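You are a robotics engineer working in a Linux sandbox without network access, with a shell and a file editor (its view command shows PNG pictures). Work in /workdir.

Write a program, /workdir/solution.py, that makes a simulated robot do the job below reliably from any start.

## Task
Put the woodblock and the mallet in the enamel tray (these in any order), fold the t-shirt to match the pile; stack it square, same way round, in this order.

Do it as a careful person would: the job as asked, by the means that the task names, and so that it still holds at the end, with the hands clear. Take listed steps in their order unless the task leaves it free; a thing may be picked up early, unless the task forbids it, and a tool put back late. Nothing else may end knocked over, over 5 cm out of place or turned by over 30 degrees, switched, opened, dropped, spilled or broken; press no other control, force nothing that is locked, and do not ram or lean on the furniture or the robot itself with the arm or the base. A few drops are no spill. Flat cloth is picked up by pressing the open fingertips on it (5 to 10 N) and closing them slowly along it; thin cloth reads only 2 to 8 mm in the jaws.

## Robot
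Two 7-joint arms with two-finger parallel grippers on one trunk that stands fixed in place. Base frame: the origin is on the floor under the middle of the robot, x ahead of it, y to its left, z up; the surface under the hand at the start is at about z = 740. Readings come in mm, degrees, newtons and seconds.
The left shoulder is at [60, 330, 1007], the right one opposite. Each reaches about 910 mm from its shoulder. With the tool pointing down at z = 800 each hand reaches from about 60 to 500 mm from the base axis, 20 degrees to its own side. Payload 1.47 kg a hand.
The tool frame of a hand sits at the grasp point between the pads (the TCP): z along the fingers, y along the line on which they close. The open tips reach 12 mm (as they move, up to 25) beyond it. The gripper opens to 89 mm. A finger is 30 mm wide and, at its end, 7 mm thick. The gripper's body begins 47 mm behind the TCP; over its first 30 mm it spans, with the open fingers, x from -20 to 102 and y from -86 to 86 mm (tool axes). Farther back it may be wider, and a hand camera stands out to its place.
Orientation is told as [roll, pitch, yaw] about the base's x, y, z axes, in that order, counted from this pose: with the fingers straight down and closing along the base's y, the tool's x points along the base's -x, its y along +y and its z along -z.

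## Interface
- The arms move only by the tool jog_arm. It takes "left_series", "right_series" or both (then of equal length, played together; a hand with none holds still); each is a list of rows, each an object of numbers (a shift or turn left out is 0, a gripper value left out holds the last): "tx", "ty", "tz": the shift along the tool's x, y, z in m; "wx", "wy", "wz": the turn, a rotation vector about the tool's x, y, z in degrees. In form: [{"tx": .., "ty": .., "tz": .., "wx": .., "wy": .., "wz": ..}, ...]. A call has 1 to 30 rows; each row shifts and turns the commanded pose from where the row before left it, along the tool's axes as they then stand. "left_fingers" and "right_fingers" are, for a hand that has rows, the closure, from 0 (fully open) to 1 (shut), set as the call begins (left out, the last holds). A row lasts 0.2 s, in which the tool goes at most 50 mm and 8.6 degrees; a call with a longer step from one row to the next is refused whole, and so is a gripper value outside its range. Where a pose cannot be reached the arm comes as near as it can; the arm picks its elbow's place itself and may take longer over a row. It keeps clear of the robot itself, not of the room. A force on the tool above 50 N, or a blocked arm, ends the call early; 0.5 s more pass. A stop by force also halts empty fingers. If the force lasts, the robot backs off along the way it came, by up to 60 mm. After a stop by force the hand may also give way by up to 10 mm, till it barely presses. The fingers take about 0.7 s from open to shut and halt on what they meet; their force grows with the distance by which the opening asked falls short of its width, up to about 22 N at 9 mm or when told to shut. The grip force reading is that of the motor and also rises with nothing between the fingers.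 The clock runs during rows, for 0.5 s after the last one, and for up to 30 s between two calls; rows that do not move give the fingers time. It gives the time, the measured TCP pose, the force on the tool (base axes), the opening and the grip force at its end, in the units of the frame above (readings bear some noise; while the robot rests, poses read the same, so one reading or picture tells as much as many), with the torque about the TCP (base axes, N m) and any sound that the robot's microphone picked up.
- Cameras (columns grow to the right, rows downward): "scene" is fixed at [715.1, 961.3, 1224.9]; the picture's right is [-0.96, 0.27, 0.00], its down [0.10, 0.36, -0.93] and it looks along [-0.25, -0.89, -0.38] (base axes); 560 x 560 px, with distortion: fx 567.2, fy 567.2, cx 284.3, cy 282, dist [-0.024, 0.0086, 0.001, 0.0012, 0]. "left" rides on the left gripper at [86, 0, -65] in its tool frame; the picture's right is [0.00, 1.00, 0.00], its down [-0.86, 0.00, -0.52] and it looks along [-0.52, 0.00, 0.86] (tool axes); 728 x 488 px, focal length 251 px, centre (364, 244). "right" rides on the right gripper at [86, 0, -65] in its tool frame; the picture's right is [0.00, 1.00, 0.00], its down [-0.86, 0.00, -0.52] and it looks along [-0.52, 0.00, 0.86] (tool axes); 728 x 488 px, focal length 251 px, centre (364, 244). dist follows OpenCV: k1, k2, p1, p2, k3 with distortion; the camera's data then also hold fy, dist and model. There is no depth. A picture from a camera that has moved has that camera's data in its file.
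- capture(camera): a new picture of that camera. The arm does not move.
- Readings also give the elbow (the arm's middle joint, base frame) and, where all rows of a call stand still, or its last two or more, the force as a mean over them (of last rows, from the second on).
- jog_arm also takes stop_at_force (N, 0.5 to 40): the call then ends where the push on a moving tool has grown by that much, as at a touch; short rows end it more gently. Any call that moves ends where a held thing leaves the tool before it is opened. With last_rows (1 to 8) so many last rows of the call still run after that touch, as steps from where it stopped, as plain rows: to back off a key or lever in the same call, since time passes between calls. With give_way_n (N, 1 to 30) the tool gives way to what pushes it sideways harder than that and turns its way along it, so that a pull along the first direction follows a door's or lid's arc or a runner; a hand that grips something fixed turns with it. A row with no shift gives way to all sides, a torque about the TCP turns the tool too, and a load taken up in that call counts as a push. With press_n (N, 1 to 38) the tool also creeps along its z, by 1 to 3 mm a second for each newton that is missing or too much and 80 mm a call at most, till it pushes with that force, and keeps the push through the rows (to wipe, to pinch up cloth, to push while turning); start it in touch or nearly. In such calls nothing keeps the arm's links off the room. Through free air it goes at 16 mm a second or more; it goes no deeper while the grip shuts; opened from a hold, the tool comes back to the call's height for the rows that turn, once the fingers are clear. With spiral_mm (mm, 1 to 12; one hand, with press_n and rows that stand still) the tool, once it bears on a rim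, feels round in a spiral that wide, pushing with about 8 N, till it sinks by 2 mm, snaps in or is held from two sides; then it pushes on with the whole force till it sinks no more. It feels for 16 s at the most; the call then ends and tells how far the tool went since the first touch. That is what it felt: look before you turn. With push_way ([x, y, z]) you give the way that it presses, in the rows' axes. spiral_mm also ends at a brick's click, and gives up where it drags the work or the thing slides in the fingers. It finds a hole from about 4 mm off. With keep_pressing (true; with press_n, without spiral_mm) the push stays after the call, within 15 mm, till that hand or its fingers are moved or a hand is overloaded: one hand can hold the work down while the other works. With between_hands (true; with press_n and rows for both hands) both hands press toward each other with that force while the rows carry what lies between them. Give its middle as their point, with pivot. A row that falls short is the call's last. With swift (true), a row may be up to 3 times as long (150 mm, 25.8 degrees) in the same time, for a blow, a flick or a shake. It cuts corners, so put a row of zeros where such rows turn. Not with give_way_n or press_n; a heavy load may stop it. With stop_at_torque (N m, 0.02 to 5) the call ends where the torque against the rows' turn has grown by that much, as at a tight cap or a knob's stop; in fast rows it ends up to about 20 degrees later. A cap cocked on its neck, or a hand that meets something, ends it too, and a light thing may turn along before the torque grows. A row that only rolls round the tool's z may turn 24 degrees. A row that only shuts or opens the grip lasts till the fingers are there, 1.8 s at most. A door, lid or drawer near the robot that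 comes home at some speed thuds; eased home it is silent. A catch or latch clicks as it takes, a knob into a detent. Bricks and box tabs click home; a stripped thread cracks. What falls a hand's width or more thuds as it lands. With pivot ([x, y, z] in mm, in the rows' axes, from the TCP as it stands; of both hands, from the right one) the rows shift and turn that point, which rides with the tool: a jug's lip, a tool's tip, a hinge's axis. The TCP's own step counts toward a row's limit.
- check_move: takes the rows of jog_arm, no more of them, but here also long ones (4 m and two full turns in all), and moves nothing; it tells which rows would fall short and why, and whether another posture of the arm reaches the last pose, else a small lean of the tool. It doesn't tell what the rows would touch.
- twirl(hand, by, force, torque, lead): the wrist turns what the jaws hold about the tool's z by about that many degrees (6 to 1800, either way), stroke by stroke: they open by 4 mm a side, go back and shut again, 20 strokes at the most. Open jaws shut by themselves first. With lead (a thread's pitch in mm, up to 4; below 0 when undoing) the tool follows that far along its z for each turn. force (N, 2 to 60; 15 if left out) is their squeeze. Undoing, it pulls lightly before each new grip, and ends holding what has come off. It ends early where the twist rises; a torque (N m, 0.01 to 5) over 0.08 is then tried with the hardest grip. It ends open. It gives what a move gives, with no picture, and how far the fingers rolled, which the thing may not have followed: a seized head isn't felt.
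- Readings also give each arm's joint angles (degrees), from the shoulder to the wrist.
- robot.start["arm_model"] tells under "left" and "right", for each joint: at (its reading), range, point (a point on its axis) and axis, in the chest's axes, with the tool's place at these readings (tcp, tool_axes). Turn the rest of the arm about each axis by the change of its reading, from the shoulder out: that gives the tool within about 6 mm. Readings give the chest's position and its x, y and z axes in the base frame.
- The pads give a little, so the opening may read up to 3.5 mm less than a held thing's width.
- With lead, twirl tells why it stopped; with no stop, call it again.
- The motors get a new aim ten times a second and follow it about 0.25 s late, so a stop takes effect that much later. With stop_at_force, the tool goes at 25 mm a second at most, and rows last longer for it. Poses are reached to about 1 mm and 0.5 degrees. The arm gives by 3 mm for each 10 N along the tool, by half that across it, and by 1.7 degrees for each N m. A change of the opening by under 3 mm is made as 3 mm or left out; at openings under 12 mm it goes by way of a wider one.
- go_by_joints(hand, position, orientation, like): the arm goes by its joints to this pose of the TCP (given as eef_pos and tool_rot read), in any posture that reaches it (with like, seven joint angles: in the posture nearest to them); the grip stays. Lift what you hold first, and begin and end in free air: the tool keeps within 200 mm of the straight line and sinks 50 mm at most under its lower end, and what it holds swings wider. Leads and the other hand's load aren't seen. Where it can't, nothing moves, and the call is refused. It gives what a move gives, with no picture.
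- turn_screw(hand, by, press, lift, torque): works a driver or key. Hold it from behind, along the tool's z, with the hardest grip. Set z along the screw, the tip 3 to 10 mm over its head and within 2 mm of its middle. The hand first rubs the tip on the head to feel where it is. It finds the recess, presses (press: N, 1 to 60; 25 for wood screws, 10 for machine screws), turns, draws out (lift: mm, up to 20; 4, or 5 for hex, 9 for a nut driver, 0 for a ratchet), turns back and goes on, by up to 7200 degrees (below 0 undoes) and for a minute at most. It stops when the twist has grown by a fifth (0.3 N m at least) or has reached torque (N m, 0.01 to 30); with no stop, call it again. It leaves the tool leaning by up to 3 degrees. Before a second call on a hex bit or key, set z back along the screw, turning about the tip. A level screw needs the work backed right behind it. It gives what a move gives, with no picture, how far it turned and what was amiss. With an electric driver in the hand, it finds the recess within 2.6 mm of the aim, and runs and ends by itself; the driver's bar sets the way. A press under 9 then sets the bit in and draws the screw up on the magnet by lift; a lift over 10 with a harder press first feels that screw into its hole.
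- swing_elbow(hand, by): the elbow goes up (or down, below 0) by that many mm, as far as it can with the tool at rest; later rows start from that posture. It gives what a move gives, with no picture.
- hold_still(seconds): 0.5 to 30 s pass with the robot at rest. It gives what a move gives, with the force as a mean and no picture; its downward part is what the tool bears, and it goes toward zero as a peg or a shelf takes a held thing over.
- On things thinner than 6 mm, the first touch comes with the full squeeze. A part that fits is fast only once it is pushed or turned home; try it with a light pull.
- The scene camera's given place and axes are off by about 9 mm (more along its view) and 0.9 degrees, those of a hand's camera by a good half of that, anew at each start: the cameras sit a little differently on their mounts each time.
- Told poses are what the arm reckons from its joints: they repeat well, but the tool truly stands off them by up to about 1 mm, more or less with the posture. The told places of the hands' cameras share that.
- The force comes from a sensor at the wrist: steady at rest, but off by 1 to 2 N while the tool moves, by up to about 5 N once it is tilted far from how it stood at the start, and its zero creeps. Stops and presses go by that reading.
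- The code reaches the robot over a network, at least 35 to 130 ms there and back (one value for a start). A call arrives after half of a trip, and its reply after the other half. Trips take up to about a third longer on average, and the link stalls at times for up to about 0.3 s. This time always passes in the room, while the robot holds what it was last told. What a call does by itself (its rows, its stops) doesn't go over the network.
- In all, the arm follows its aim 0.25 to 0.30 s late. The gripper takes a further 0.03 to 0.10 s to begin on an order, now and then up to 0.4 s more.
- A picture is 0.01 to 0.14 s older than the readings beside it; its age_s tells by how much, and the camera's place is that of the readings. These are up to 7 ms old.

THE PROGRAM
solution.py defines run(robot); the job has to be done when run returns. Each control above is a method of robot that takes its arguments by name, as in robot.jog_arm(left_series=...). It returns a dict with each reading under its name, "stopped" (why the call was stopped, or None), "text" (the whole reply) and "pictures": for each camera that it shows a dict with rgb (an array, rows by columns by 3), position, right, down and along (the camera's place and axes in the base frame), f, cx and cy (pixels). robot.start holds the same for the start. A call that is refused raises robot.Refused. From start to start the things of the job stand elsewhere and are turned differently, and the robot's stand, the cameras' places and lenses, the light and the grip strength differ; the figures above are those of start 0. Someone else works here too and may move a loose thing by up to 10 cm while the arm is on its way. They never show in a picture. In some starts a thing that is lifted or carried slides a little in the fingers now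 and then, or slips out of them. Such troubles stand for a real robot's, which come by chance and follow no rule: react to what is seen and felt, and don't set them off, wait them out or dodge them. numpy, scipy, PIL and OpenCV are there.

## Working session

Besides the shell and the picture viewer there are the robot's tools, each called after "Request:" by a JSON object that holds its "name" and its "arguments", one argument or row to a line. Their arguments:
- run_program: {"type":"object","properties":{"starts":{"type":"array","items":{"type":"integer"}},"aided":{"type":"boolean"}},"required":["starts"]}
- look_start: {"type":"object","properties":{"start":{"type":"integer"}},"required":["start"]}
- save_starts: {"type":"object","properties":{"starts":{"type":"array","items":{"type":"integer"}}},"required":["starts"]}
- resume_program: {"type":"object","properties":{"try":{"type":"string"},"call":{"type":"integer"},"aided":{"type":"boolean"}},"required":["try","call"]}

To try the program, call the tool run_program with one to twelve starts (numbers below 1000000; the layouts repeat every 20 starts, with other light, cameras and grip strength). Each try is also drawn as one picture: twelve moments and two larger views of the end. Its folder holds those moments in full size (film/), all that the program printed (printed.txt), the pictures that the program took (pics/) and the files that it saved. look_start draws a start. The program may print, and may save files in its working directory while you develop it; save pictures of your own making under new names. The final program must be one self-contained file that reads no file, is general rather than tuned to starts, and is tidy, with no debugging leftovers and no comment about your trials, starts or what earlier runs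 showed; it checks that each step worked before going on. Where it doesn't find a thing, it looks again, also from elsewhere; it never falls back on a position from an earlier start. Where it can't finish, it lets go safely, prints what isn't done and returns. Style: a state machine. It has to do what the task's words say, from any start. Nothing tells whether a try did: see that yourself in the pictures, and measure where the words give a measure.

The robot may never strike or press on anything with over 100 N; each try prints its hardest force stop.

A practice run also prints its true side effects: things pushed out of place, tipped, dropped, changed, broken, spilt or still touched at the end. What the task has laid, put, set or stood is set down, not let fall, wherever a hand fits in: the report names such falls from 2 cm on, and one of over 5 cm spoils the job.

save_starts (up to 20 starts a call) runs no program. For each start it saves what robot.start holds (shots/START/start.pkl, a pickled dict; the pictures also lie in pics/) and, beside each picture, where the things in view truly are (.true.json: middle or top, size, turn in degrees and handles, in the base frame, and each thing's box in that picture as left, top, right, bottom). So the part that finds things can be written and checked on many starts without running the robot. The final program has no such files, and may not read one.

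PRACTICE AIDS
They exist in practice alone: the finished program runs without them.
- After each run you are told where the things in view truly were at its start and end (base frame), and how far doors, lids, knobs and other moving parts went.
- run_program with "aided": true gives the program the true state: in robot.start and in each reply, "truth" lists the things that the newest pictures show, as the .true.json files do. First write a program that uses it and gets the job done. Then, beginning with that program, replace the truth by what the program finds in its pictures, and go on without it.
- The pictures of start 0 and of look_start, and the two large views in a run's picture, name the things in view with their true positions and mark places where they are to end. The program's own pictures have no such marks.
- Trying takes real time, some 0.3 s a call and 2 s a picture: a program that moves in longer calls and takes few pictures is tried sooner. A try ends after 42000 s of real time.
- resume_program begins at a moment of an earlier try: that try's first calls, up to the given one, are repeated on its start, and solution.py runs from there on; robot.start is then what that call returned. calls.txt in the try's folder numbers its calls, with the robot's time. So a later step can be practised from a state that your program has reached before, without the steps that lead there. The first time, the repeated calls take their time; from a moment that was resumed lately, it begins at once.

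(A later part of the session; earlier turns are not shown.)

```bash
cd /workdir; cat dev/job.py
```

```text
STEPS = ("put the woodblock and the mallet in the tray", "fold the t-shirt", "stack it square on the pile")
Grip = namedtuple("Grip", "offset height opening widest")
Tool = namedtuple("Tool", "grips lift higher slots")
TOOLS = {
    "mallet": Tool(grips=(Grip(16, 4, 48, 25), Grip(16, 4, 32, 25), Grip(57, 26, 68, 56)),
                   lift=68, higher=70, slots=((0, 32), (0, -32))),
    "woodblock": Tool(grips=(Grip(0, 28, 44, 25), Grip(0, 28, 44, 40), Grip(0, 28, 76, 58)),
                      lift=47, higher=30, slots=((-45, -32), (45, -32), (-45, 32), (45, 32))),
}
THINNEST_HANDLE = 14.0
PACKET_LENGTH = 222.0
SLEEVE_CREASE, CORNER_CREASE = 112.0, 86.0
ANY_CLOTH, SHOULDER_LAYERS, PACKET_LAYERS = 1.1, 2.5, 5.85
LAYING_DRIFT = 3.5
EDGE_TOLERANCE = 25.0
MOST_TRIES, MOST_MISHAPS, MOST_STATES = 5, 12, 64


class Mishap(Exception):
    """A step did not come out as it should."""


def require(condition, what):
    if not condition:
        raise Mishap(what)


def arc(start, end):
    """The way of a pinched edge over to its new place."""
    radius = np.linalg.norm(end[:2] - start[:2]) / 2
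    start = pose(start, TABLE + 8, start[3], start[4:])
    return [shifted(start + (end - start) * (1 - np.cos(t)) / 2, z=0.74 * radius * np.sin(t))
            for t in np.radians((30, 60, 90, 120, 150, 180))]


def clear_above(poses):
    """Poses over the given ones from which the hands can travel: high, and the left well off the right."""
    above = {h: shifted(p, z=max(0, TABLE + 180 - p[2])) for h, p in poses.items()}
    if len(poses) == 2:
        span = poses["left"][:2] - poses["right"][:2]
        above["left"] = shifted(above["left"], unit(span) * max(0, 300 - np.linalg.norm(span)))
    return above


class Job:
    """Each state is a method that does one step, checks it and returns the next state."""

    def __init__(self, robot):
        self.robot, self.arms = robot, Arms(robot)
        self.error = {h: np.zeros(3) for h in HANDS}
        self.edge, self.near, self.lane = 300.0, 300.0, 50.0
        self.tray = self.pile = self.pile_size = self.pile_mask = None
        self.tools, self.tool = {}, None
        self.placed, self.tries = set(), dict.fromkeys(TOOLS, 0)
        self.sight = self.shirt = self.frame = None
        self.length = self.hem_width = self.hem_half = self.side = self.face_up = None
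        self.folded, self.misses = [], 0
        self.resume, self.failures, self.steps_done = self.survey, [], 0
        self.last_seen = np.array([500.0, 0.0])

    # Looking

    def parked(self, hand):
        return pose((450, self.lane + SIDE[hand] * 320), 1000, SIDE[hand] * 180)

    def move(self, to, then=None):
        """Takes hands through free air to new poses; a hand with none goes out of the way first."""
        order = sorted(HANDS, key=lambda h: (h in to, SIDE[h] * (self.arms.aim[h][1] - to.get(h, self.arms.aim[h])[1])))
        for h in order:
            arrived = self.arms.travel(h, to.get(h, self.parked(h)), (then or {}).get(h, ()))
            require(arrived, f"the {h} hand did not get to its place")

    def picture(self, hand):
        return self.robot.capture(camera=hand)["pictures"][hand]

    def look(self, hand, above, height=460.0):
        self.move({hand: viewing((*above, TABLE + height), SIDE[hand] * 180)})
        if self.arms.width(hand) < 80:
            self.arms.fingers({hand: 89})
        return self.picture(hand)

    def search(self, hand, near, find, level, height=460.0):
        """Looks for a thing from above where it is expected, then from places round about."""
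        for step in ((0, 0), (90, 0), (-90, 0), (0, 140), (0, -140), (120, 200), (120, -200)):
            x = np.clip(near[0] + step[0], max(self.edge + 90, 340 if hand == "left" else 420), 640)
            y = np.clip(near[1] + step[1], *((-150, 560) if hand == "left" else (-400, 150)))
            self.sight = Sight(self.look(hand, (x, y), height if step == (0, 0) else 460.0), self.error[hand], level)
            found = find(self.sight)
            if found is not None:
                return found
            log("   not found from", x, y)  #DEV
        raise Mishap("a thing is nowhere to be seen")

    def see_shirt(self, level=TABLE + 5):
        def find(sight):
            cloth = max(sight.cloths(self.pile_mask), key=lambda c: c.area, default=None)
            return cloth if cloth and cloth.whole and cloth.area > 15000 else None

        self.shirt = self.search("left", self.last_seen, find, level)
        self.last_seen = self.shirt.frame.origin
        self.robot.snap("scene")  #DEV
        return self.shirt

    def see_pile(self):
        def find(sight):
            piles = [c for c in sight.cloths() if c.whole and c.fill > 0.8 and 150 < c.width < c.length < 290
                     and c.frame.origin[1] < self.last_seen[1] - 150 and print_frame(sight, c)]
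            return min(piles, key=lambda c: c.frame.origin[1], default=None)

        pile = self.search("right", self.pile.origin, find, PILE_TOP, 400.0)
        self.pile = print_frame(self.sight, pile)
        self.pile_size, self.pile_mask = (pile.length, pile.width), grown(pile.mask, 24)
        self.arms.wall = min(self.arms.wall, pile.rim[:, 1].min() - 60)
        log("   pile", np.round(self.pile.origin), round(heading(self.pile.up)), f"{pile.length:.0f}x{pile.width:.0f}", [TRUTH.get("folded yellow t-shirt", {}).get(k) for k in ("centre", "yaw")])  #DEV
        return pile

    # Handling cloth

    def pinch(self, grips, width, stops, least=ANY_CLOTH):
        """Presses the open fingertips on the cloth and shuts them along it, ready to carry it through `stops`."""
        arms = self.arms
        grips = {h: within_reach(h, p, level=True) for h, p in grips.items()}
        self.move(clear_above(grips), chain([grips, *stops, clear_above(stops[-1])]))
        low = {h: shifted(p, z=overhang(p, width) - 0.5) for h, p in grips.items()}
        require(arms.go({h: shifted(p, z=75) for h, p in low.items()}, {h: width for h in grips}), "out of reach")
        tare = {h: arms.force(h)[2] for h in grips}
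        require(arms.go({h: [shifted(p, z=12), p] for h, p in low.items()}), "could not get down to the cloth")
        for _ in range(5):
            say(arms, "down")  #DEV
            push = {h: arms.force(h)[2] - tare[h] for h in grips}
            trim = {h: float(np.clip((f - 6.5) * GIVE, -3, 7)) for h, f in push.items()}
            if all(2.5 < f < 13 for f in push.values()):
                break
            arms.go({h: arms.raised(h, trim[h]) for h in grips})
        follow = {h: overhang(p, 5) - overhang(p, width) for h, p in grips.items()}
        shares = (0.3, 0.7, 1, 1)
        arms.go({h: [arms.raised(h, trim[h] + s * follow[h]) for s in shares] for h in grips}, dict.fromkeys(grips, 0))
        say(arms, "pinch")  #DEV
        enough = min(map(arms.width, grips)) > (least if self.misses < 2 else ANY_CLOTH)
        self.misses = 0 if enough else self.misses + 1
        if not enough:
            arms.go({h: [arms.raised(h, -s * follow[h]) for s in shares] for h in grips}, dict.fromkeys(grips, width))
            raise Mishap("too little cloth in the fingers")

    def carry(self, ways, **options):
        done = self.arms.go(ways, **options)
        say(self.arms, "carry")  #DEV
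        require(done, "a move with the cloth fell short")
        require(min(map(self.arms.width, ways)) > ANY_CLOTH, "the cloth has slipped out")

    def stretch(self, hands_at, half, most, pull):
        """Draws the hands apart until the cloth between them is taut; returns half the distance that keeps it so."""
        for _ in range(7):
            way = unit(self.arms.aim["left"][:2] - self.arms.aim["right"][:2])
            tension = (self.arms.force("right") - self.arms.force("left"))[:2] @ way / 2
            if tension > pull or half >= most:
                break
            half = min(most, half + (7 if tension > pull / 2 else 13))
            self.carry(hands_at(half))
        return half - float(np.clip(2 * (tension - 1), 0, 8))

    def stroke_off(self, sweeps, width):
        """Opens the fingers and strokes them off over the cloth's edge, so that it falls flat."""
        arms = self.arms
        ways = {h: [arms.raised(h, 0.3), arms.raised(h, 0.6), shifted(arms.aim[h], sweep, 4), shifted(arms.aim[h], sweep, 70)]
                for h, sweep in sweeps.items()}
        arms.go(ways, dict.fromkeys(sweeps, width), step=36)
        say(self.arms, "release")  #DEV

    def release(self, sweeps, width=40.0):
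        self.stroke_off(sweeps, width)
        self.withdraw(sweeps)

    def withdraw(self, hands):
        """Lifts the hands to where they can travel, and apart if they are close."""
        above = clear_above(self.arms.aim)
        return any(self.arms.go({h: above[h] for h in hands}) for _ in range(3))

    def let_go(self):
        """Lowers whatever the hands hold onto the table, opens them and lifts them clear."""
        arms = self.arms
        holding = [h for h in HANDS if ANY_CLOTH < arms.width(h) < 24]
        if holding:
            middle = np.mean([arms.aim[h][:2] for h in holding], 0)
            back = np.clip(middle, (self.edge + 150, self.lane - 60), (self.edge + 330, self.lane + 60)) - middle
            if min(arms.aim[h][2] for h in holding) > TABLE + 90:
                arms.go({h: shifted(arms.aim[h], back) for h in holding})
            arms.go({h: arms.raised(h, min(0, TABLE + 70 - arms.aim[h][2])) for h in holding})
        for h in HANDS:
            arms.fingers({h: max(45, arms.width(h) + 15)})
        self.withdraw(HANDS)

    # States

    def survey(self):
        """Calibrates both hand cameras and finds the table's edge, the shirt and the pile."""
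        eyes = {"left": (440, 200, 1150), "right": (440, -220, 1150)}
        pictures = {h: [] for h in HANDS}
        self.arms.fingers({h: 89 for h in HANDS})
        for yaw in (15, 195):
            self.move({h: viewing(eyes[h], SIDE[h] * yaw) for h in HANDS})
            for h in HANDS:
                pictures[h].append(self.picture(h))
        sights = {}
        for h in HANDS:
            depth = error_along_view(pictures[h]) if h == "left" else 0.0
            shift = error_across_view(*(Sight(p, (0, 0, depth), TABLE) for p in pictures[h]))
            require(shift is not None, "the two views do not agree")
            self.error[h] = np.array([*shift, depth])
            sights[h] = [Sight(p, self.error[h], TABLE) for p in pictures[h]]
        self.edge = near_edge([sights[h][1] for h in HANDS])
        require(self.edge is not None, "no table edge")
        self.near = max(self.edge - 22, 255.0)
        piles = [c for s in sights["right"] for c in s.cloths() if c.area > 20000]
        require(piles, "no pile")
        pile = min(piles, key=lambda c: c.frame.origin[1])
        self.pile = pile.frame
        heaps = [c for h in HANDS for s in sights[h] for c in s.cloths() if c.frame.origin[1] > pile.frame.origin[1] + 150]
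        self.last_seen = np.mean([c.frame.origin for c in heaps], 0) if heaps else np.array([self.edge + 240, 0])
        self.lane = float(self.last_seen[1] + 30)
        log("   error", {h: np.round(e, 1).tolist() for h, e in self.error.items()}, "edge", self.edge, "heap", np.round(self.last_seen))  #DEV
        return self.check_tools

    def in_tray(self, tool):
        u, v = self.tray.local(tool.rim)
        return np.abs(u).max() < TRAY_SIZE[0] / 2 + 4 and np.abs(v).max() < TRAY_SIZE[1] / 2 + 4

    def see_tool(self, name, near, height=460.0):
        return self.search("left", near, lambda s: find_tool(s, name, self.edge), TABLE + 20, height)

    def free_slot(self, name):
        """The place in the tray that leaves a tool room beside the other one."""
        u, v = self.tray.local(np.vstack([t.rim for n, t in self.tools.items() if n != name]))
        length, width = TOOL_SIZE[name]

        def gap(slot):
            return min(20, np.maximum(np.abs(u - slot[0]) - length / 2, np.abs(v - slot[1]) - width / 2).min())

        return self.tray.at(*max(TOOLS[name].slots, key=gap))

    def check_tools(self):
        """Finds the tray and the tools, and picks the next one that has not been set down in it."""
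        self.resume = self.check_tools
        near = self.tray.origin if self.tray else (self.edge + 210, self.lane + 380)
        self.tray = self.search("left", (near[0], near[1] - 60), find_tray, TRAY_RIM)
        self.tray = Frame(self.tray.origin, self.tray.up * np.sign(self.tray.up[0]))
        overview, beside_tray = self.sight, (self.edge + 220, self.lane + 220)
        for name in TOOLS:
            self.tools[name] = find_tool(overview, name, self.edge) or self.see_tool(name, beside_tray)
        log("   tray", np.round(self.tray.origin), round(heading(self.tray.up)), {n: (np.round(self.tray.local(t.frame.origin)).tolist(), bool(self.in_tray(t)), n in self.placed) for n, t in self.tools.items()})  #DEV
        due = [name for name, tool in self.tools.items()
               if not self.in_tray(tool) or name not in self.placed and self.tries[name] < MOST_TRIES]
        self.tool = due[0] if due else None
        self.steps_done = 0 if due else 1
        if TOOLS_ONLY and not due: return None  #DEV
        return self.put_away if due else self.choose_lane

    def put_away(self):
        """Takes a tool, by another grip at each try, and sets it down in the tray."""
        arms, name, kind = self.arms, self.tool, TOOLS[self.tool]
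        grip = kind.grips[self.tries[name] % len(kind.grips)]
        if TOOLS_ONLY and name == "mallet" and layout() in (1, 2, 7): grip = kind.grips[2]  #DEV
        self.tries[name] += 1
        self.placed.discard(name)
        seen = self.see_tool(name, self.tools[name].frame.origin + (20, 0), 300.0)
        along = heading(seen.frame.up)
        log("   tool", name, np.round(seen.frame.origin), round(along), [TRUTH.get(name, {}).get(k) for k in ("centre", "yaw", "tilt")])  #DEV
        turn = near_angle(heading(self.tray.up) - along, 0, 180)
        yaw = near_angle(along, 150 - turn / 2, 180)
        pick = pose(seen.frame.at(grip.offset, 0), (TRAY_FLOOR if self.in_tray(seen) else TABLE) + grip.height, yaw)
        require(arms.go({"left": [shifted(pick, z=110), shifted(pick, z=60)]}, {"left": grip.opening}), "out of reach")
        if not arms.go({"left": pick}, step=5, stop_at_force=6):
            arms.go({"left": arms.raised("left", 3)})
        arms.fingers({"left": 0})
        say(arms, name)  #DEV
        require(THINNEST_HANDLE < arms.width("left") < grip.widest, f"the {name} is not in the fingers")
        place = self.free_slot(name) + grip.offset * towards(along + turn)
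        carried = self.carry_tool(pose(place, arms.aim["left"][2] + kind.lift, yaw + turn), kind.higher)
        stands = self.set_down(TRAY_FLOOR + grip.height)
        arms.fingers({"left": max(42, arms.width("left") + 16)})
        self.withdraw(["left"])
        require(carried and stands, f"the {name} slipped or caught on something")
< truncated lines 285-326 >
...ne
        log("   shirt", f"area {shirt.area:.0f} print {len(self.sight.printed(shirt)) * 4}", hem and (np.round(hem[0].origin), round(heading(hem[0].up)), round(hem[1]), round(hem[0].local(shirt.rim)[0].max())))  #DEV
        if hem is None:
            return self.open_by_tips
        self.frame, self.hem_width = hem
        self.face_up = len(self.sight.printed(shirt)) * CELL ** 2 > 1400
        collar = collar_middle(shirt, self.frame)
        if self.face_up or collar is None or self.frame.local(collar)[0] < 385 or shirt.area < 118000:
            return self.lay_by_hem
        self.frame = Frame(self.frame.origin, collar - self.frame.origin)
        self.length, self.folded = float(self.frame.local(collar)[0]), []
        return self.plan_side()

    def open_by_tips(self):
        """Lifts the shirt by the two ends that stick out farthest, stretches it and lays it down on its face."""
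        tips = far_tips(self.shirt.rim)
        middle = self.shirt.points.mean(0)
        grips = [inside_tip(self.shirt, tip) for tip in tips]
        log("   tips", np.round(tips).tolist(), np.round(grips).tolist())  #DEV
        x, y = self.near + 15, self.lane
        hanging = (x + 220, y)

        def laying(half, away):
            way = (110, 140, 400, 435) if away else (480, 440, 170, 135)
            return [pair((x + u, y), half, z, 180) for u, z in zip(way, (1090, 1030, 790, 765))]

        lifting = [pair(middle, 115, 900, 180, (8, 8), 100), pair(hanging, 180, 1150, 180)]
        self.pinch({h: pose(g, TABLE, SIDE[h] * 180, (0, -8 * SIDE[h])) for h, g in zip(HANDS, grips)}, 45,
                   lifting + laying(220, True) + lifting[1:] + laying(220, False))
        self.carry(chain(lifting))
        half = self.stretch(lambda half: pair(hanging, half, 1150, 180), 180, 250, 1.6)
        away = print_in_view(self.picture("right")) > 2500
        self.carry(chain(laying(half, away)))
        self.release({h: (5 if away else -5, 0) for h in HANDS})
        self.last_seen = np.array([x + 280, y])
        return self.inspect

    def lay_by_hem(self):
        """Lifts the shirt by its hem corners and lays it down on its face."""
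        frame, x, y = self.frame, self.near, self.lane
        far = -np.sign(frame.left[1])
        angle = heading(-far * frame.left)
        half = self.hem_width / 2 - 12
        first = 90 + 45 * far if self.face_up else 180 - 45 * far
        last = 90 - 45 * far if self.face_up else first
        away = (far > 0) != self.face_up
        hanging, between = (x + (100 if away else 380), y), (first + last) / 2

        def laying(half):
            way = (15, 55, 410, 450) if away else (510, 470, 104, 64)
            stops = zip(way, (1200, 1140, 785, 757), (between, between, last, last), (0, 0, 1, 4))
            return [pair((x + u, y), half - slack, z, yaw) for u, z, yaw, slack in stops]

        lifting = [pair(frame.at(140, 0), half, 960, first, angle=angle),
                   pair(frame.at(200, 0), half, 1180, between, angle=angle),
                   pair(hanging, half, 1235, between)]
        self.pinch(pair(frame.at(12, 0), half, TABLE, first, angle=angle), 36, lifting + laying(half))
        self.carry(chain(lifting))
        half = self.stretch(lambda half: pair(hanging, half, 1235, between), half, half + 26, 1.4)
        self.carry(chain(laying(half)))
        self.last_seen = np.array([x + 255, y])
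        self.release({h: (12 if away else -12, 0) for h in HANDS}, 26)
        return self.inspect

    def own_hand(self, side):
        return "left" if side * self.frame.left[1] > 0 else "right"

    def check_sides(self):
        """Sets the shirt's frame anew after a fold, from its collar and its hem."""
        self.resume = self.check_sides
        shirt, frame = self.see_shirt(), self.frame
        collar = collar_middle(shirt, frame)
        if frame.local(shirt.rim)[0].max() < 380:
            return self.inspect
        if collar is not None:
            corners = {side: hem_corner(shirt, frame, side) for side in (1, -1)}
            untouched = [side for side in corners if all(s != side for _, s in self.folded)]
            if untouched:
                hem = corners[untouched[0]] - untouched[0] * self.hem_width / 2 * frame.left
            else:
                hem = collar - self.length * frame.up
            self.frame = Frame(hem, collar - hem)
            self.length = float(np.linalg.norm(collar - hem))
        log("   frame", collar is not None, np.round(self.frame.origin), round(heading(self.frame.up), 1), "L", self.length and round(self.length), "edges", str(np.round(edges(shirt, self.frame, 14, 400)[::7]).astype(int).T.tolist()).replace(" ", ""))  #DEV
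        return self.plan_side()

    def plan_side(self):
        """Picks the next part that still sticks out at a side."""
        shirt, frame = self.shirt, self.frame
        for side in (1, -1) if self.own_hand(1) == "left" else (-1, 1):
            self.side = side
            flank = np.median((side * edges(shirt, frame, 130, 230)).max(1))
            corner = side * frame.local(hem_corner(shirt, frame, side, 0.4))[1]
            if outermost(shirt, frame, side, 24)[1] > 128 and self.folded.count(("sleeve", side)) < 2:
                return self.fold_sleeve
            if corner > min(flank, 100) + 10 and self.folded.count(("corner", side)) < 2:
                return self.fold_corner
        return self.fold_half

    def fold_in(self, part, start, end, height):
        """Pinches a side of the shirt at `start` and lays it over to `end`."""
        hand, way = self.own_hand(self.side), self.frame.up
        grip = pose(start, TABLE, near_angle(heading(way), SIDE[hand] * 180, 180))
        stops = [within_reach(hand, p, level=True) for p in arc(grip, pose(end, TABLE + height, grip[3]))]
        self.pinch({hand: grip}, 34, [{hand: p} for p in stops])
        self.folded.append((part, self.side))
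        self.carry({hand: stops})
        self.release({hand: -self.side * 30 * self.frame.left}, 34)
        return self.check_sides

    def fold_sleeve(self):
        """Folds a sleeve, and the side above it, in over the back."""
        u, out = outermost(self.shirt, self.frame, self.side, 24)
        second = ("sleeve", -self.side) in self.folded
        start, end = (self.frame.at(u, self.side * v) for v in (out - 10, 2 * SLEEVE_CREASE - out))
        return self.fold_in("sleeve", start, end, 20 + 7 * second)

    def fold_corner(self):
        """Folds a hem corner in."""
        frame, side = self.frame, self.side
        tip = hem_corner(self.shirt, frame, side, 0.4)
        u, v = frame.local(inside_tip(self.shirt, tip))[0], frame.local(tip)[1] - side * 13
        return self.fold_in("corner", frame.at(u, v), frame.at(20, 2 * side * CORNER_CREASE - v), 15)

    def fold_half(self):
        """Folds the collar end of the long strip over onto its hem."""
        frame, shirt = self.frame, self.shirt
        angle = heading(np.sign(frame.left[1]) * frame.left)
        u, v = frame.local(shirt.points)
        top, hem = u.max(), np.percentile(u, 0.5)
        left, right = np.median(edges(shirt, frame, top - 65, top - 35), 0)
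        middle, half = (left + right) / 2, (left - right) / 2 - 24
        levels = {self.own_hand(side): u[np.abs(v - middle - side * (half + 10)) < 3].max() - 16 - 5 * self.misses
                  for side in (1, -1)}
        sides = edges(shirt, frame, hem + 15, hem + 70)
        goal, self.hem_half = np.median(sides.mean(1)), np.median(sides[:, 0] - sides[:, 1]) / 2
        to = 2 * (top - PACKET_LENGTH) - np.mean(list(levels.values()))
        log("   half", f"top {top:.0f} levels {np.round(list(levels.values()))} hem {hem:.0f} middle {middle:.0f} half {half:.0f} goal {goal:.0f} hem_half {self.hem_half:.0f} to {to:.0f}")  #DEV
        grips = {h: pair(frame.at(levels[h], middle), half, TABLE, 270, (8, 8), angle)[h] for h in HANDS}
        ends = pair(frame.at(to, goal), half, TABLE + 28, 270, (8, 8), angle)
        stops = [dict(zip(HANDS, stop)) for stop in zip(*(arc(grips[h], ends[h]) for h in HANDS))]
        stroked = {h: shifted(p, -40 * frame.up) for h, p in ends.items()}
        self.pinch(grips, 44 + 8 * self.misses, [*stops, stroked], SHOULDER_LAYERS)
        self.carry(chain(stops))
        self.robot.snap("scene", "half")  #DEV
        self.release({h: -40 * frame.up for h in HANDS}, 36)
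        self.last_seen = frame.at(hem + 90, 0)
        return self.check_packet

    def check_packet(self):
        """Measures the folded shirt and sees whether it lies ready to be lifted."""
        self.resume = self.check_packet
        shirt = self.see_shirt(TABLE + 16)
        front = print_frame(self.sight, shirt)
        if front is None or shirt.fill < 0.75 or not (shirt.width < 235 and 195 < shirt.length < 275):
            return self.inspect
        self.frame, self.length = packet_frame(shirt, front.up)
        self.steps_done = 2
        log("   packet", np.round(self.frame.origin), round(heading(self.frame.up)), f"L {self.length:.0f} fill {shirt.fill:.2f}", str(np.round(edges(shirt, self.frame, -100, 100)[::5]).astype(int).T.tolist()).replace(" ", ""))  #DEV
        return self.turn_round if abs(heading(self.frame.up)) > 30 else self.stack

    def turn_round(self):
        """Turns the folded shirt on the table under the pressed, open fingertips, till its collar points away."""
        arms, frame, hand = self.arms, self.frame, "left"
        by = -heading(frame.up)
        at = pose(frame.origin, TABLE - 10, 155 - by / 2)
        self.move({hand: shifted(at, z=180)})
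        arms.go({hand: shifted(at, z=90)}, {hand: 89})
        tare = arms.force(hand)[2]
        arms.go({hand: [shifted(at, z=16), at]})
        for _ in range(6):
            say(arms, "press")  #DEV
            push = arms.force(hand)[2] - tare
            if 4.5 < push < 12:
                break
            arms.go({hand: arms.raised(hand, float(np.clip((push - 8) * GIVE, -4, 7)))})
        to = np.array([np.clip(frame.origin[0], self.near + 190, self.near + 250), frame.origin[1]])
        arms.go({hand: pose(to, arms.aim[hand][2], at[3] + by)})
        say(arms, "twisted")  #DEV
        self.withdraw([hand])
        self.last_seen = to
        return self.check_packet

    def stack(self):
        """Carries the folded shirt by its sides, near the collar end, and lays it on the pile."""
        frame, shirt = self.frame, self.shirt
        self.see_pile()
        pile = Frame(self.pile.origin, towards(heading(self.pile.up) - LAYING_DRIFT))
        top = self.length / 2
        level = top - 68 - 12 * self.misses
        left, right = np.median(edges(shirt, frame, level - 20, level + 10), 0)
        middle, side = (left + right) / 2, (left - right) / 2
        half = max(side - 31, min(side - 25, self.hem_half - 18)) - 3 * self.misses
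        width = 2 * (side + 6 - half)
        log("   stack", f"top {top:.0f} level {level:.0f} middle {middle:.0f} side {side:.0f} half {half:.0f} width {width:.0f}")  #DEV

        def hands(where, u, z, leans, slack=3.5):
            return pair(where.at(u, middle), half - slack, z, 180, leans, heading(where.left))

        picking, laying = (20, 20), (34, -10)
        hang, foot = top + level, -top
        high = PILE_TOP + hang + 30
        lifting = [hands(frame, level - 4, TABLE + 20, picking),
                   hands(frame, level - 0.2 * hang, TABLE + 0.6 * hang, picking),
                   hands(frame, level - 0.45 * hang, high, picking)]
        crossing = [hands(pile, foot + 40, high, laying), hands(pile, foot - 12, high - 10, laying)]
        down = {h: within_reach(h, p) for h, p in hands(pile, level, PILE_TOP + 14, laying).items()}
        lowering = [hands(pile, foot - 5, PILE_TOP + hang - 15, laying), hands(pile, level - 45, PILE_TOP + 60, laying),
                    {h: shifted(p, z=overhang(p, 40)) for h, p in down.items()}]
        self.pinch(hands(frame, level, TABLE, picking, 0.0), width, lifting + crossing + lowering, PACKET_LAYERS)
        self.carry(chain(lifting))
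        for camera in ("scene", "right", "left"): self.robot.snap(camera, "lift3")  #DEV
        self.carry(chain(crossing), step=40)
        for camera in ("scene", "right", "left"): self.robot.snap(camera, "over")  #DEV
        self.carry(chain(lowering), step=30)
        self.robot.snap("scene", "down")  #DEV
        self.stroke_off({h: 8 * SIDE[h] * pile.left for h in HANDS}, 40)
        self.pat(hands(pile, level, PILE_TOP + 9, laying, -12))
        self.withdraw(HANDS)
        return self.check_stack

    def pat(self, places):
        """Presses the shut fingertips lightly on the edges that the pinch has raised."""
        low = {h: within_reach(h, p) for h, p in places.items()}
        low = {h: shifted(p, z=overhang(p, 0)) for h, p in low.items()}
        ways = {h: [shifted(p, z=55), p, shifted(p, z=0.5), shifted(p, z=60)] for h, p in low.items()}
        self.arms.go(ways, dict.fromkeys(ways, 0), step=24)

    def check_stack(self):
        """Looks whether the shirt lies square on the pile, and the same way round."""
        self.resume = self.check_stack
        pile = self.pile

        def find(sight):
            return next((c for c in sight.cloths() if np.linalg.norm(c.frame.origin - pile.origin) < 100), None)

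        stack = self.search("right", pile.origin, find, PILE_TOP + 16, 400.0)
        front = print_frame(self.sight, stack)
        beyond = np.abs(pile.local(stack.rim)).max(1) - np.array(self.pile_size) / 2
        log("   end", np.round(beyond), f"fill {stack.fill:.2f}")  #DEV
        self.robot.snap("scene")  #DEV
        if front and front.up @ pile.up > 0.95 and beyond.max() < EDGE_TOLERANCE:
            self.steps_done = 3
        return None

    def recover(self, failed):
        """Lets go and names the state to go on from; where a fold keeps failing, the shirt is spread anew."""
        self.let_go()
        self.failures.append(failed)
        if len(self.failures) > MOST_MISHAPS:
            return None
        stuck = self.failures.count(failed) % 3 == 0 and self.resume in (self.check_sides, self.check_packet)
        return self.inspect if stuck else self.resume


TOOLS_ONLY = False  #DEV
def run(robot):
    told(robot.start, ""); robot = Counting(robot); log("layout", layout())  #DEV
    job = Job(robot)
    state = job.survey
    for _ in range(MOST_STATES):
        robot.enter(state.__name__)  #DEV
        try:
            state = state()
        except (Mishap, robot.Refused, ValueError, IndexError) as mishap:
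            log("MISHAP", repr(mishap)); say(job.arms, "mishap"); robot.snap("scene", "mishap")  #DEV
            print(f"{state.__name__}: {mishap}")
            state = job.recover(state)
        if state is None:
            break
        if time.time() - T0 > 9000: break  #DEV
    print("not done: " + "; ".join(STEPS[job.steps_done:]) if job.steps_done < len(STEPS) else "done")
```

```bash
cd /workdir; sed -n 283,330p dev/job.py; ls runs | tail -5; grep -n "TOOLS_ONLY = " solution.py; python3 -m py_compile solution.py && echo ok
```

```text
        self.withdraw(["left"])
        require(carried and stands, f"the {name} slipped or caught on something")
        self.placed.add(name)
        return self.check_tools

    def carry_tool(self, to, higher):
        """Lifts a tool and carries it in short stretches; once it is seen to have slid, it goes on `higher` up."""
        arms = self.arms
        gripped = held_outline(self.picture("left"), self.sight.neutral)
        start = arms.raised("left", to[2] - arms.aim["left"][2])
        count = int(max(np.linalg.norm(to[:2] - start[:2]) / 30, abs(to[3] - start[3]) / 15)) + 1
        for stop in np.linspace(start, to, count, endpoint=False):
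            if not arms.go({"left": stop}, step=30):
                return False
            alike = likeness(gripped, held_outline(self.picture("left"), self.sight.neutral))
            log("   held", self.tool, int(gripped.sum()), f"{alike:.2f}", [TRUTH.get(self.tool, {}).get(k) for k in ("foot_top_z", "tilt")])  #DEV
            if alike < 0.7:
                print(f"the {self.tool} has slid in the fingers")
                return arms.go({"left": [shifted(stop, z=higher), shifted(to, z=higher)]}, step=30)
        return arms.go({"left": to}, step=30)

    def set_down(self, z):
        """Lowers a held tool till it stands; true if the fingers are then near the level `z`."""
        arms = self.arms
        for force in (3, 7):
            if arms.width("left") > THINNEST_HANDLE and arms.aim["left"][2] > z + 7:
                arms.go({"left": arms.raised("left", z - 7 - arms.aim["left"][2])}, step=4, stop_at_force=force)
                say(arms, "set")  #DEV
        return arms.width("left") > THINNEST_HANDLE and arms.aim["left"][2] < z + 15

    def choose_lane(self):
        """Picks the strip of table between the tray and the pile on which the shirt is spread."""
        pile = self.see_pile()
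        corners = [self.tray.at(s * TRAY_SIZE[0] / 2, -TRAY_SIZE[1] / 2)[1] for s in (1, -1)]
        nearest, farthest = pile.rim[:, 1].max() + 265, min(corners) - 262
        self.lane = float(min(farthest, max(95, nearest + 30)) if nearest < farthest else (nearest + farthest) / 2)
        log("   lane", round(self.lane), round(nearest), round(farthest))  #DEV
        return self.inspect

    def inspect(self):
        """Decides from the shirt's outline how far it is from lying flat on its face."""
        self.resume, self.steps_done = self.inspect, 1
        shirt = self.see_shirt()
        hem = find_hem(shirt) if shirt.area > 60000 else None
        log("   shirt", f"area {shirt.area:.0f} print {len(self.sight.printed(shirt)) * 4}", hem and (np.round(hem[0].origin), round(heading(hem[0].up)), round(hem[1]), round(hem[0].local(shirt.rim)[0].max())))  #DEV
        if hem is None:
            return self.open_by_tips
        self.frame, self.hem_width = hem
014_start140
014_start141
014_start143
014_start146
015_start139
1201:TOOLS_ONLY = True  #DEV
ok
```

```bash
cd /workdir; cat dev/motion.py; cat dev/devlog.py; cat dev/final.py; cat dev/build.sh
```

```text
from collections import namedtuple

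import cv2
import numpy as np
from scipy.spatial.transform import Rotation

HANDS = ("left", "right")
SIDE = {"left": 1.0, "right": -1.0}
SHOULDER = {hand: np.array([60.0, 330.0 * SIDE[hand], 1007.0]) for hand in HANDS}
CAMERA = np.array([86.0, 0.0, -65.0])
TABLE = 740.0
TIP = 25.0
GIVE = 0.45
WRIST_REACH = (200.0, 618.0)
DOWN = np.diag([-1.0, 1.0, -1.0])


def unit(v):
    return np.asarray(v, float) / max(np.linalg.norm(v), 1e-9)


def heading(v):
    return float(np.degrees(np.arctan2(v[1], v[0])))


def towards(angle):
    return np.array([np.cos(np.radians(angle)), np.sin(np.radians(angle))])


def across(v):
    return np.array([-v[1], v[0]], float)


def near_angle(angle, to, period=360.0):
    return to + (angle - to + period / 2) % period - period / 2


def turned_by(axis, angle):
    return cv2.Rodrigues(unit(axis) * np.radians(angle))[0]


def pose(xy, z, yaw, lean=(0.0, 0.0)):
    """Place of the shut fingertips, turn about the vertical, and the way the fingers lean (degrees)."""
    return np.array([xy[0], xy[1], z, yaw, lean[0], lean[1]], float)


def shifted(p, xy=(0.0, 0.0), z=0.0):
    return p + np.array([xy[0], xy[1], z, 0, 0, 0])


def tool_frame(p):
    axes = turned_by((p[5], -p[4], 0), np.hypot(p[4], p[5])) @ turned_by((0, 0, 1), p[3]) @ DOWN
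    return p[:3] - TIP * axes[:, 2], axes


def wrist_distance(hand, p):
    down = tool_frame(p)[1][:, 2]
    flange = p[:3] - 272 * down - SHOULDER[hand]
    forearm = unit(flange) + (0, 0, -0.5)
    return np.linalg.norm(flange - 76 * unit(forearm - down * (down @ forearm)))


def within_reach(hand, p, level=False):
    """The pose with its fingers leaning as much as the arm needs to get there; with `level`, both alike."""
    way = unit(p[:2] - SHOULDER[hand][:2])
    if level and abs(way @ towards(p[3])) > 0.4:
        way = towards(p[3]) * np.sign(way @ towards(p[3]))
    for _ in range(60):
        lean, distance = p[4:] @ way, wrist_distance(hand, p)
        if distance > WRIST_REACH[1] + max(0, lean - 30) and lean < 52:
            p = pose(p, p[2], p[3], p[4:] + way)
        elif distance < WRIST_REACH[0] and lean > -25:
            p = pose(p, p[2], p[3], p[4:] - way)
        else:
            break
    return p


def overhang(p, width):
    """How far the lowest corner of fingers this far open lies under the place of the pose."""
    tilt = np.abs(tool_frame(p)[1][2])
    drawn_back = 55 - np.sqrt(55 ** 2 - max(0, width / 2 - 8) ** 2)
    return tilt[0] * 15 + tilt[1] * (width / 2 + 5) - tilt[2] * drawn_back


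def viewing(eye, yaw):
    """The pose that puts a hand's camera at `eye`, looking nearly straight down."""
    p = pose((0, 0), 0, yaw, -17 * towards(yaw))
    place, axes = tool_frame(p)
    p[:3] = np.asarray(eye) - place - axes @ CAMERA
    return p


def pair(middle, half, z, yaw, lean=(0.0, 0.0), angle=90.0):
    """Mirrored poses on a line at `angle`; `lean` tilts the left and the right wrist outward."""
    way = towards(angle)
    return {h: pose(middle + SIDE[h] * half * way, z, angle - 90 + SIDE[h] * yaw, -SIDE[h] * tilt * way)
            for h, tilt in zip(HANDS, lean)}


def chain(stops):
    stops = list(stops)
    return {h: [stop[h] for stop in stops] for h in stops[0]}


class Linkage:
    """The joints of one arm, to foresee which posture keeps it within its limits and off the wall."""

    def __init__(self, hand, model):
        self.hand = hand
        self.at, self.points, self.hinges, self.tcp = (np.array(model[k], float) for k in ("at", "point", "axis", "tcp"))
        self.axes, self.range = np.array(model["tool_axes"]).T, np.array(model["range"]).T

    def placed(self, joints):
        """The tool's place and axes, and the joints' places and axes."""
        turn, shift, points, hinges = np.eye(3), np.array([0.0, 0.0, SHOULDER[self.hand][2]]), [], []
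        for point, hinge, angle in zip(self.points, self.hinges, joints - self.at):
            points.append(turn @ point + shift)
            hinges.append(turn @ hinge)
            step = turned_by(hinges[-1], angle)
            turn, shift = step @ turn, step @ (shift - points[-1]) + points[-1]
        return turn @ self.tcp + shift, turn @ self.axes, np.array(points), np.array(hinges)

    def moved(self, joints, p, rounds=1, free=1.0):
        """The joint angles that bring the tool to a pose with the least change of the free ones."""
        place, axes = tool_frame(p)
        for _ in range(rounds):
            tcp, tool_axes, points, hinges = self.placed(joints)
            rates = np.vstack([np.cross(hinges, tcp - points).T / 1000, hinges.T]) * free
            miss = np.r_[(place - tcp) / 1000, cv2.Rodrigues(axes @ tool_axes.T)[0].ravel()]
            change = np.degrees(rates.T @ np.linalg.solve(rates @ rates.T + 1e-5 * np.eye(6), miss))
            joints = joints + change / max(1, np.abs(change).max() / 25)
        return joints

    def strain(self, joints, wall):
        points, hinges = self.placed(joints)[2:]
        forearm = points[3] + 90 * SIDE[self.hand] * np.sign(self.hinges[3][1]) * hinges[3]
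        spare = np.minimum(joints - self.range[0], self.range[1] - joints).min()
        return max(0, wall + 110 - forearm[1]) + 3 * max(0, 12 - spare)

    def posture(self, now, path, wall):
        """The best joint angles at the start of a path, coming from those of `now`."""
        place, axes = tool_frame(path[0])
        bearing = heading(place[:2] - 200 * axes[:2, 2] - SHOULDER[self.hand][:2])
        roll = SIDE[self.hand] * (path[0][3] - bearing) - 180
        best = (np.inf, None)
        for twist in (0, 15, -15, 30, -30, 45, -45, 65, -65):
            if best[0] < abs(twist) / 5:
                break
            guess = np.array([-SIDE[self.hand] * bearing - twist, 10, twist, 110, 0, 80, roll])
            ways = [self.moved(guess, path[0], 12, np.arange(7) != 2)]
            for p in path[1:]:
                ways.append(self.moved(ways[-1], p))
            ways += [now + share * (ways[0] - now) for share in (0.3, 0.5, 0.7)]
            miss = np.linalg.norm(self.placed(ways[0])[0] - place)
            best = min(best, (max(self.strain(q, wall) for q in ways) + abs(twist) / 5 + miss, ways[0]), key=lambda b: b[0])
        return best[1]


class Arms:
    """Moves the hands through poses given in the base frame."""

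    def __init__(self, robot):
        self.robot = robot
        self.last = robot.start
        self.linkage = {h: Linkage(h, robot.start["arm_model"][h]) for h in HANDS}
        self.wall = -515.0
        self.aim = {h: self.measured(h, 0.0) for h in HANDS}

    def measured(self, hand, yaw_near=None):
        axes = Rotation.from_euler("xyz", self.last[hand + "_tool_rot"], degrees=True).as_matrix() @ DOWN
        z = axes[:, 2]
        tilt = np.degrees(np.arccos(np.clip(-z[2], -1, 1)))
        upright = turned_by((-z[1], z[0], 0), tilt) @ axes
        yaw = near_angle(heading(-upright[:2, 0]), self.aim[hand][3] if yaw_near is None else yaw_near)
        tip = np.array(self.last[hand + "_eef_pos"]) + TIP * z
        return pose(tip, tip[2], yaw, unit(z[:2]) * tilt)

    def force(self, hand):
        return np.array(self.last[hand + "_wrist_force"], float)

    def width(self, hand):
        return self.last[hand + "_grip_width"]

    def raised(self, hand, by):
        return shifted(self.aim[hand], z=by)

    def arrived(self, hand, goal, crept=False):
        """Notes where a call has left the hand; true if that is at its goal."""
        stopped = bool(self.last["stopped"])
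        seen = self.measured(hand, self.aim[hand][3] if stopped else goal[3])
        seen[:3] -= GIVE * self.force(hand)
        load = np.linalg.norm(self.force(hand))
        short = np.linalg.norm(seen[:3] - goal[:3]) > 6 + 0.8 * load or np.abs(seen[3:] - goal[3:]).max() > 4 + 0.3 * load
        self.aim[hand] = seen if stopped or short or crept else goal
        if short or stopped: log("   SHORT" if not stopped else "   STOP", hand, np.round(goal).astype(int), np.round(seen).astype(int), str(self.last["stopped"] or self.last["text"])[:90].replace("\n", " "))  #DEV
        return not stopped and (crept or not short)

    @staticmethod
    def steps(at, ways, step):
        """Cuts the ways into rows that the robot accepts; all hands pass their waypoints together."""
        out = {h: [] for h in ways}
        for stops in zip(*ways.values()):
            to = {h: within_reach(h, p) for h, p in zip(ways, stops)}
            count = 1
            for h in ways:
                d = to[h] - at[h]
                shift = np.linalg.norm(d[:3]) + TIP * np.radians(np.linalg.norm(d[4:]))
                count = max(count, int(np.ceil(shift / step)), int(np.ceil(np.linalg.norm(d[3:]) / 7.4)))
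            for h in ways:
                out[h] += [at[h] + (to[h] - at[h]) * i / count for i in range(1, count + 1)]
            at = to
        return out

    def rows(self, hand, poses):
        place, axes = tool_frame(self.aim[hand])
        out = []
        for p in poses:
            to, to_axes = tool_frame(p)
            shift = axes.T @ (to - place) / 1000
            spin = Rotation.from_matrix(axes.T @ to_axes).as_rotvec(degrees=True)
            out.append(dict(zip(("tx", "ty", "tz", "wx", "wy", "wz"), map(float, (*shift, *spin)))))
            place, axes = to, to_axes
        return out

    def go(self, ways, widths=None, step=48.0, **options):
        """Follows the waypoints of one or both hands. True if nothing stopped them and all arrived."""
        path = self.steps(self.aim, {h: np.atleast_2d(w) for h, w in ways.items()}, step)
        for first in range(0, max(map(len, path.values())), 30):
            part = {h: p[first:first + 30] for h, p in path.items()}
            call = {h + "_series": self.rows(h, p) for h, p in part.items()}
            call.update({h + "_fingers": float(np.clip(1 - w / 89, 0, 1)) for h, w in (widths or {}).items()})
            self.last = self.robot.jog_arm(**call, **options)
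            if not all([self.arrived(h, p[-1], "press_n" in options) for h, p in part.items()]):
                return False
        return True

    def fingers(self, widths):
        return self.go({h: self.aim[h] for h in widths}, widths)

    def travel(self, hand, p, then=()):
        """Takes a hand through free air to a new pose, in a posture that suits the way it `then` goes."""
        p = within_reach(hand, p)
        if np.abs(p - self.aim[hand]).max() < 1:
            return True
        place, axes = tool_frame(p)
        turn = Rotation.from_matrix(axes @ DOWN).as_euler("xyz", degrees=True)
        path = [p] + self.steps({hand: p}, {hand: then}, 48)[hand]
        joints = self.linkage[hand].posture(np.array(self.last[hand + "_joint angles"]), path, self.wall)
        try:
            self.last = self.robot.go_by_joints(hand=hand, position=place.tolist(), orientation=turn.tolist(),
                                                like=joints.tolist())
            log("      like", hand, np.round(joints).astype(int).tolist(), "off", np.round(self.last[hand + "_joint angles"] - joints).astype(int).tolist()) if np.abs(self.last[hand + "_joint angles"] - joints).max() > 4 else 0  #DEV
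        except self.robot.Refused as refusal:
            log("   REFUSED", hand, np.round(self.aim[hand]).astype(int), np.round(p).astype(int), refusal)  #DEV
            return self.go({hand: p})
        return self.arrived(hand, p)
import time
T0 = time.time()
TRUTH = {}
robot_layout = []


def log(*a):
    with open("dev.log", "a") as f:
        print(*a, file=f)


def say(a, tag):
    r = a.last
    log(f"[{time.time()-T0:5.0f}|{r['time']:5.1f}] {tag:9s}", *[f"{h[0]}:{np.round(a.measured(h)).astype(int).tolist()} F{np.round(a.force(h)).astype(int).tolist()} w{a.width(h)} e{np.round(r[h+'_elbow'][1:]).astype(int).tolist()}".replace(", ", ",") for h in HANDS])


def told(r, tag):
    for t in r.get("truth", []):
        TRUTH[t["name"] + ("0" if "folded" in t["name"] and t["centre"][2] < 760 else "")] = t
        if t["name"] == "yellow t-shirt" and tag:
            log("   truth", tag, "own", str(np.array(t["own_corners"] + [t["neck"]]).astype(int).tolist()).replace(", ", ","), "top", t["top_z"], "rect", str(np.array(t["corners"])[:, :2].astype(int).tolist()).replace(", ", ","))


MALLETS = {0: (620, 209), 1: (529, 252), 2: (609, 206), 3: (475, 303), 4: (636, 159), 5: (525, 239), 6: (545, 320), 7: (466, 239), 8: (512, 154), 9: (573, 206), 10: (578, 264), 11: (419, 262), 12: (623, 343), 13: (495, 261), 14: (651, 172), 15: (486, 243), 16: (524, 305), 17: (494, 291), 18: (478, 352), 19: (563, 204)}


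class Counting:
    def __init__(self, robot):
        self.robot, self.start, self.Refused, self.n, self.tag = robot, robot.start, robot.Refused, 0, ""

    def __getattr__(self, name):
        def call(**k):
            self.n += 1
            return getattr(self.robot, name)(**k)
        return call

    def enter(self, state):
        log("==", state)
        self.tag = dict(check_sides="sides", check_packet="packet", check_stack="end", choose_lane="pile", stack="pile").get(state, state)

    def capture(self, camera, tag=None):
        self.n += 1
        tag = tag or self.tag
        r = self.robot.capture(camera=camera)
        log(f"   pic {self.n} {camera} {tag}")
        told(r, tag if tag == "pat" or camera != "scene" and tag in ("inspect", "sides", "packet", "end") else "")
        return r

    snap = capture


def layout():
    if "mallet" not in TRUTH:
        return None
    return min(MALLETS, key=lambda k: np.linalg.norm(np.array(MALLETS[k]) - TRUTH["mallet"]["centre"][:2]))


"""builds the tidy solution.py"""
import re
HEAD='''"""Puts the mallet and the woodblock in the tray, folds the t-shirt and stacks it on its pile.

The job is a state machine (class Job). Its states, in their usual order:

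    survey                                  calibrate the hand cameras, find the table and the cloth
    check_tools, put_away                   until both tools have been set down in the tray
    choose_lane                             pick the free strip of table to fold on
    inspect, open_by_tips, lay_by_hem       until the shirt lies flat on its face
    fold_sleeve, fold_corner, check_sides   until it is a straight strip
    fold_half, check_packet, turn_round     until it lies folded, its collar pointing as the pile's does
    stack, check_stack                      lay it on the pile and look at the result

After a mishap the hands let go, and the machine goes on from the last state that looked.
Lengths are in mm, angles in degrees and forces in N; places are in the base frame.
"""
'''
s=HEAD+''.join(open(f'/workdir/dev/{n}.py').read().rstrip('\n')+'\n' for n in('motion','vision','job'))
s='\n'.join(l for l in s.split('\n') if not l.endswith('#DEV'))
s=s.replace('except self.robot.Refused as refusal:','except self.robot.Refused:')
s=re.sub(r'\n{4,}','\n\n\n',s)
open('/workdir/solution.py','w').write(s)
cd /workdir; cat dev/devlog.py dev/motion.py dev/vision.py dev/job.py > solution.py
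```

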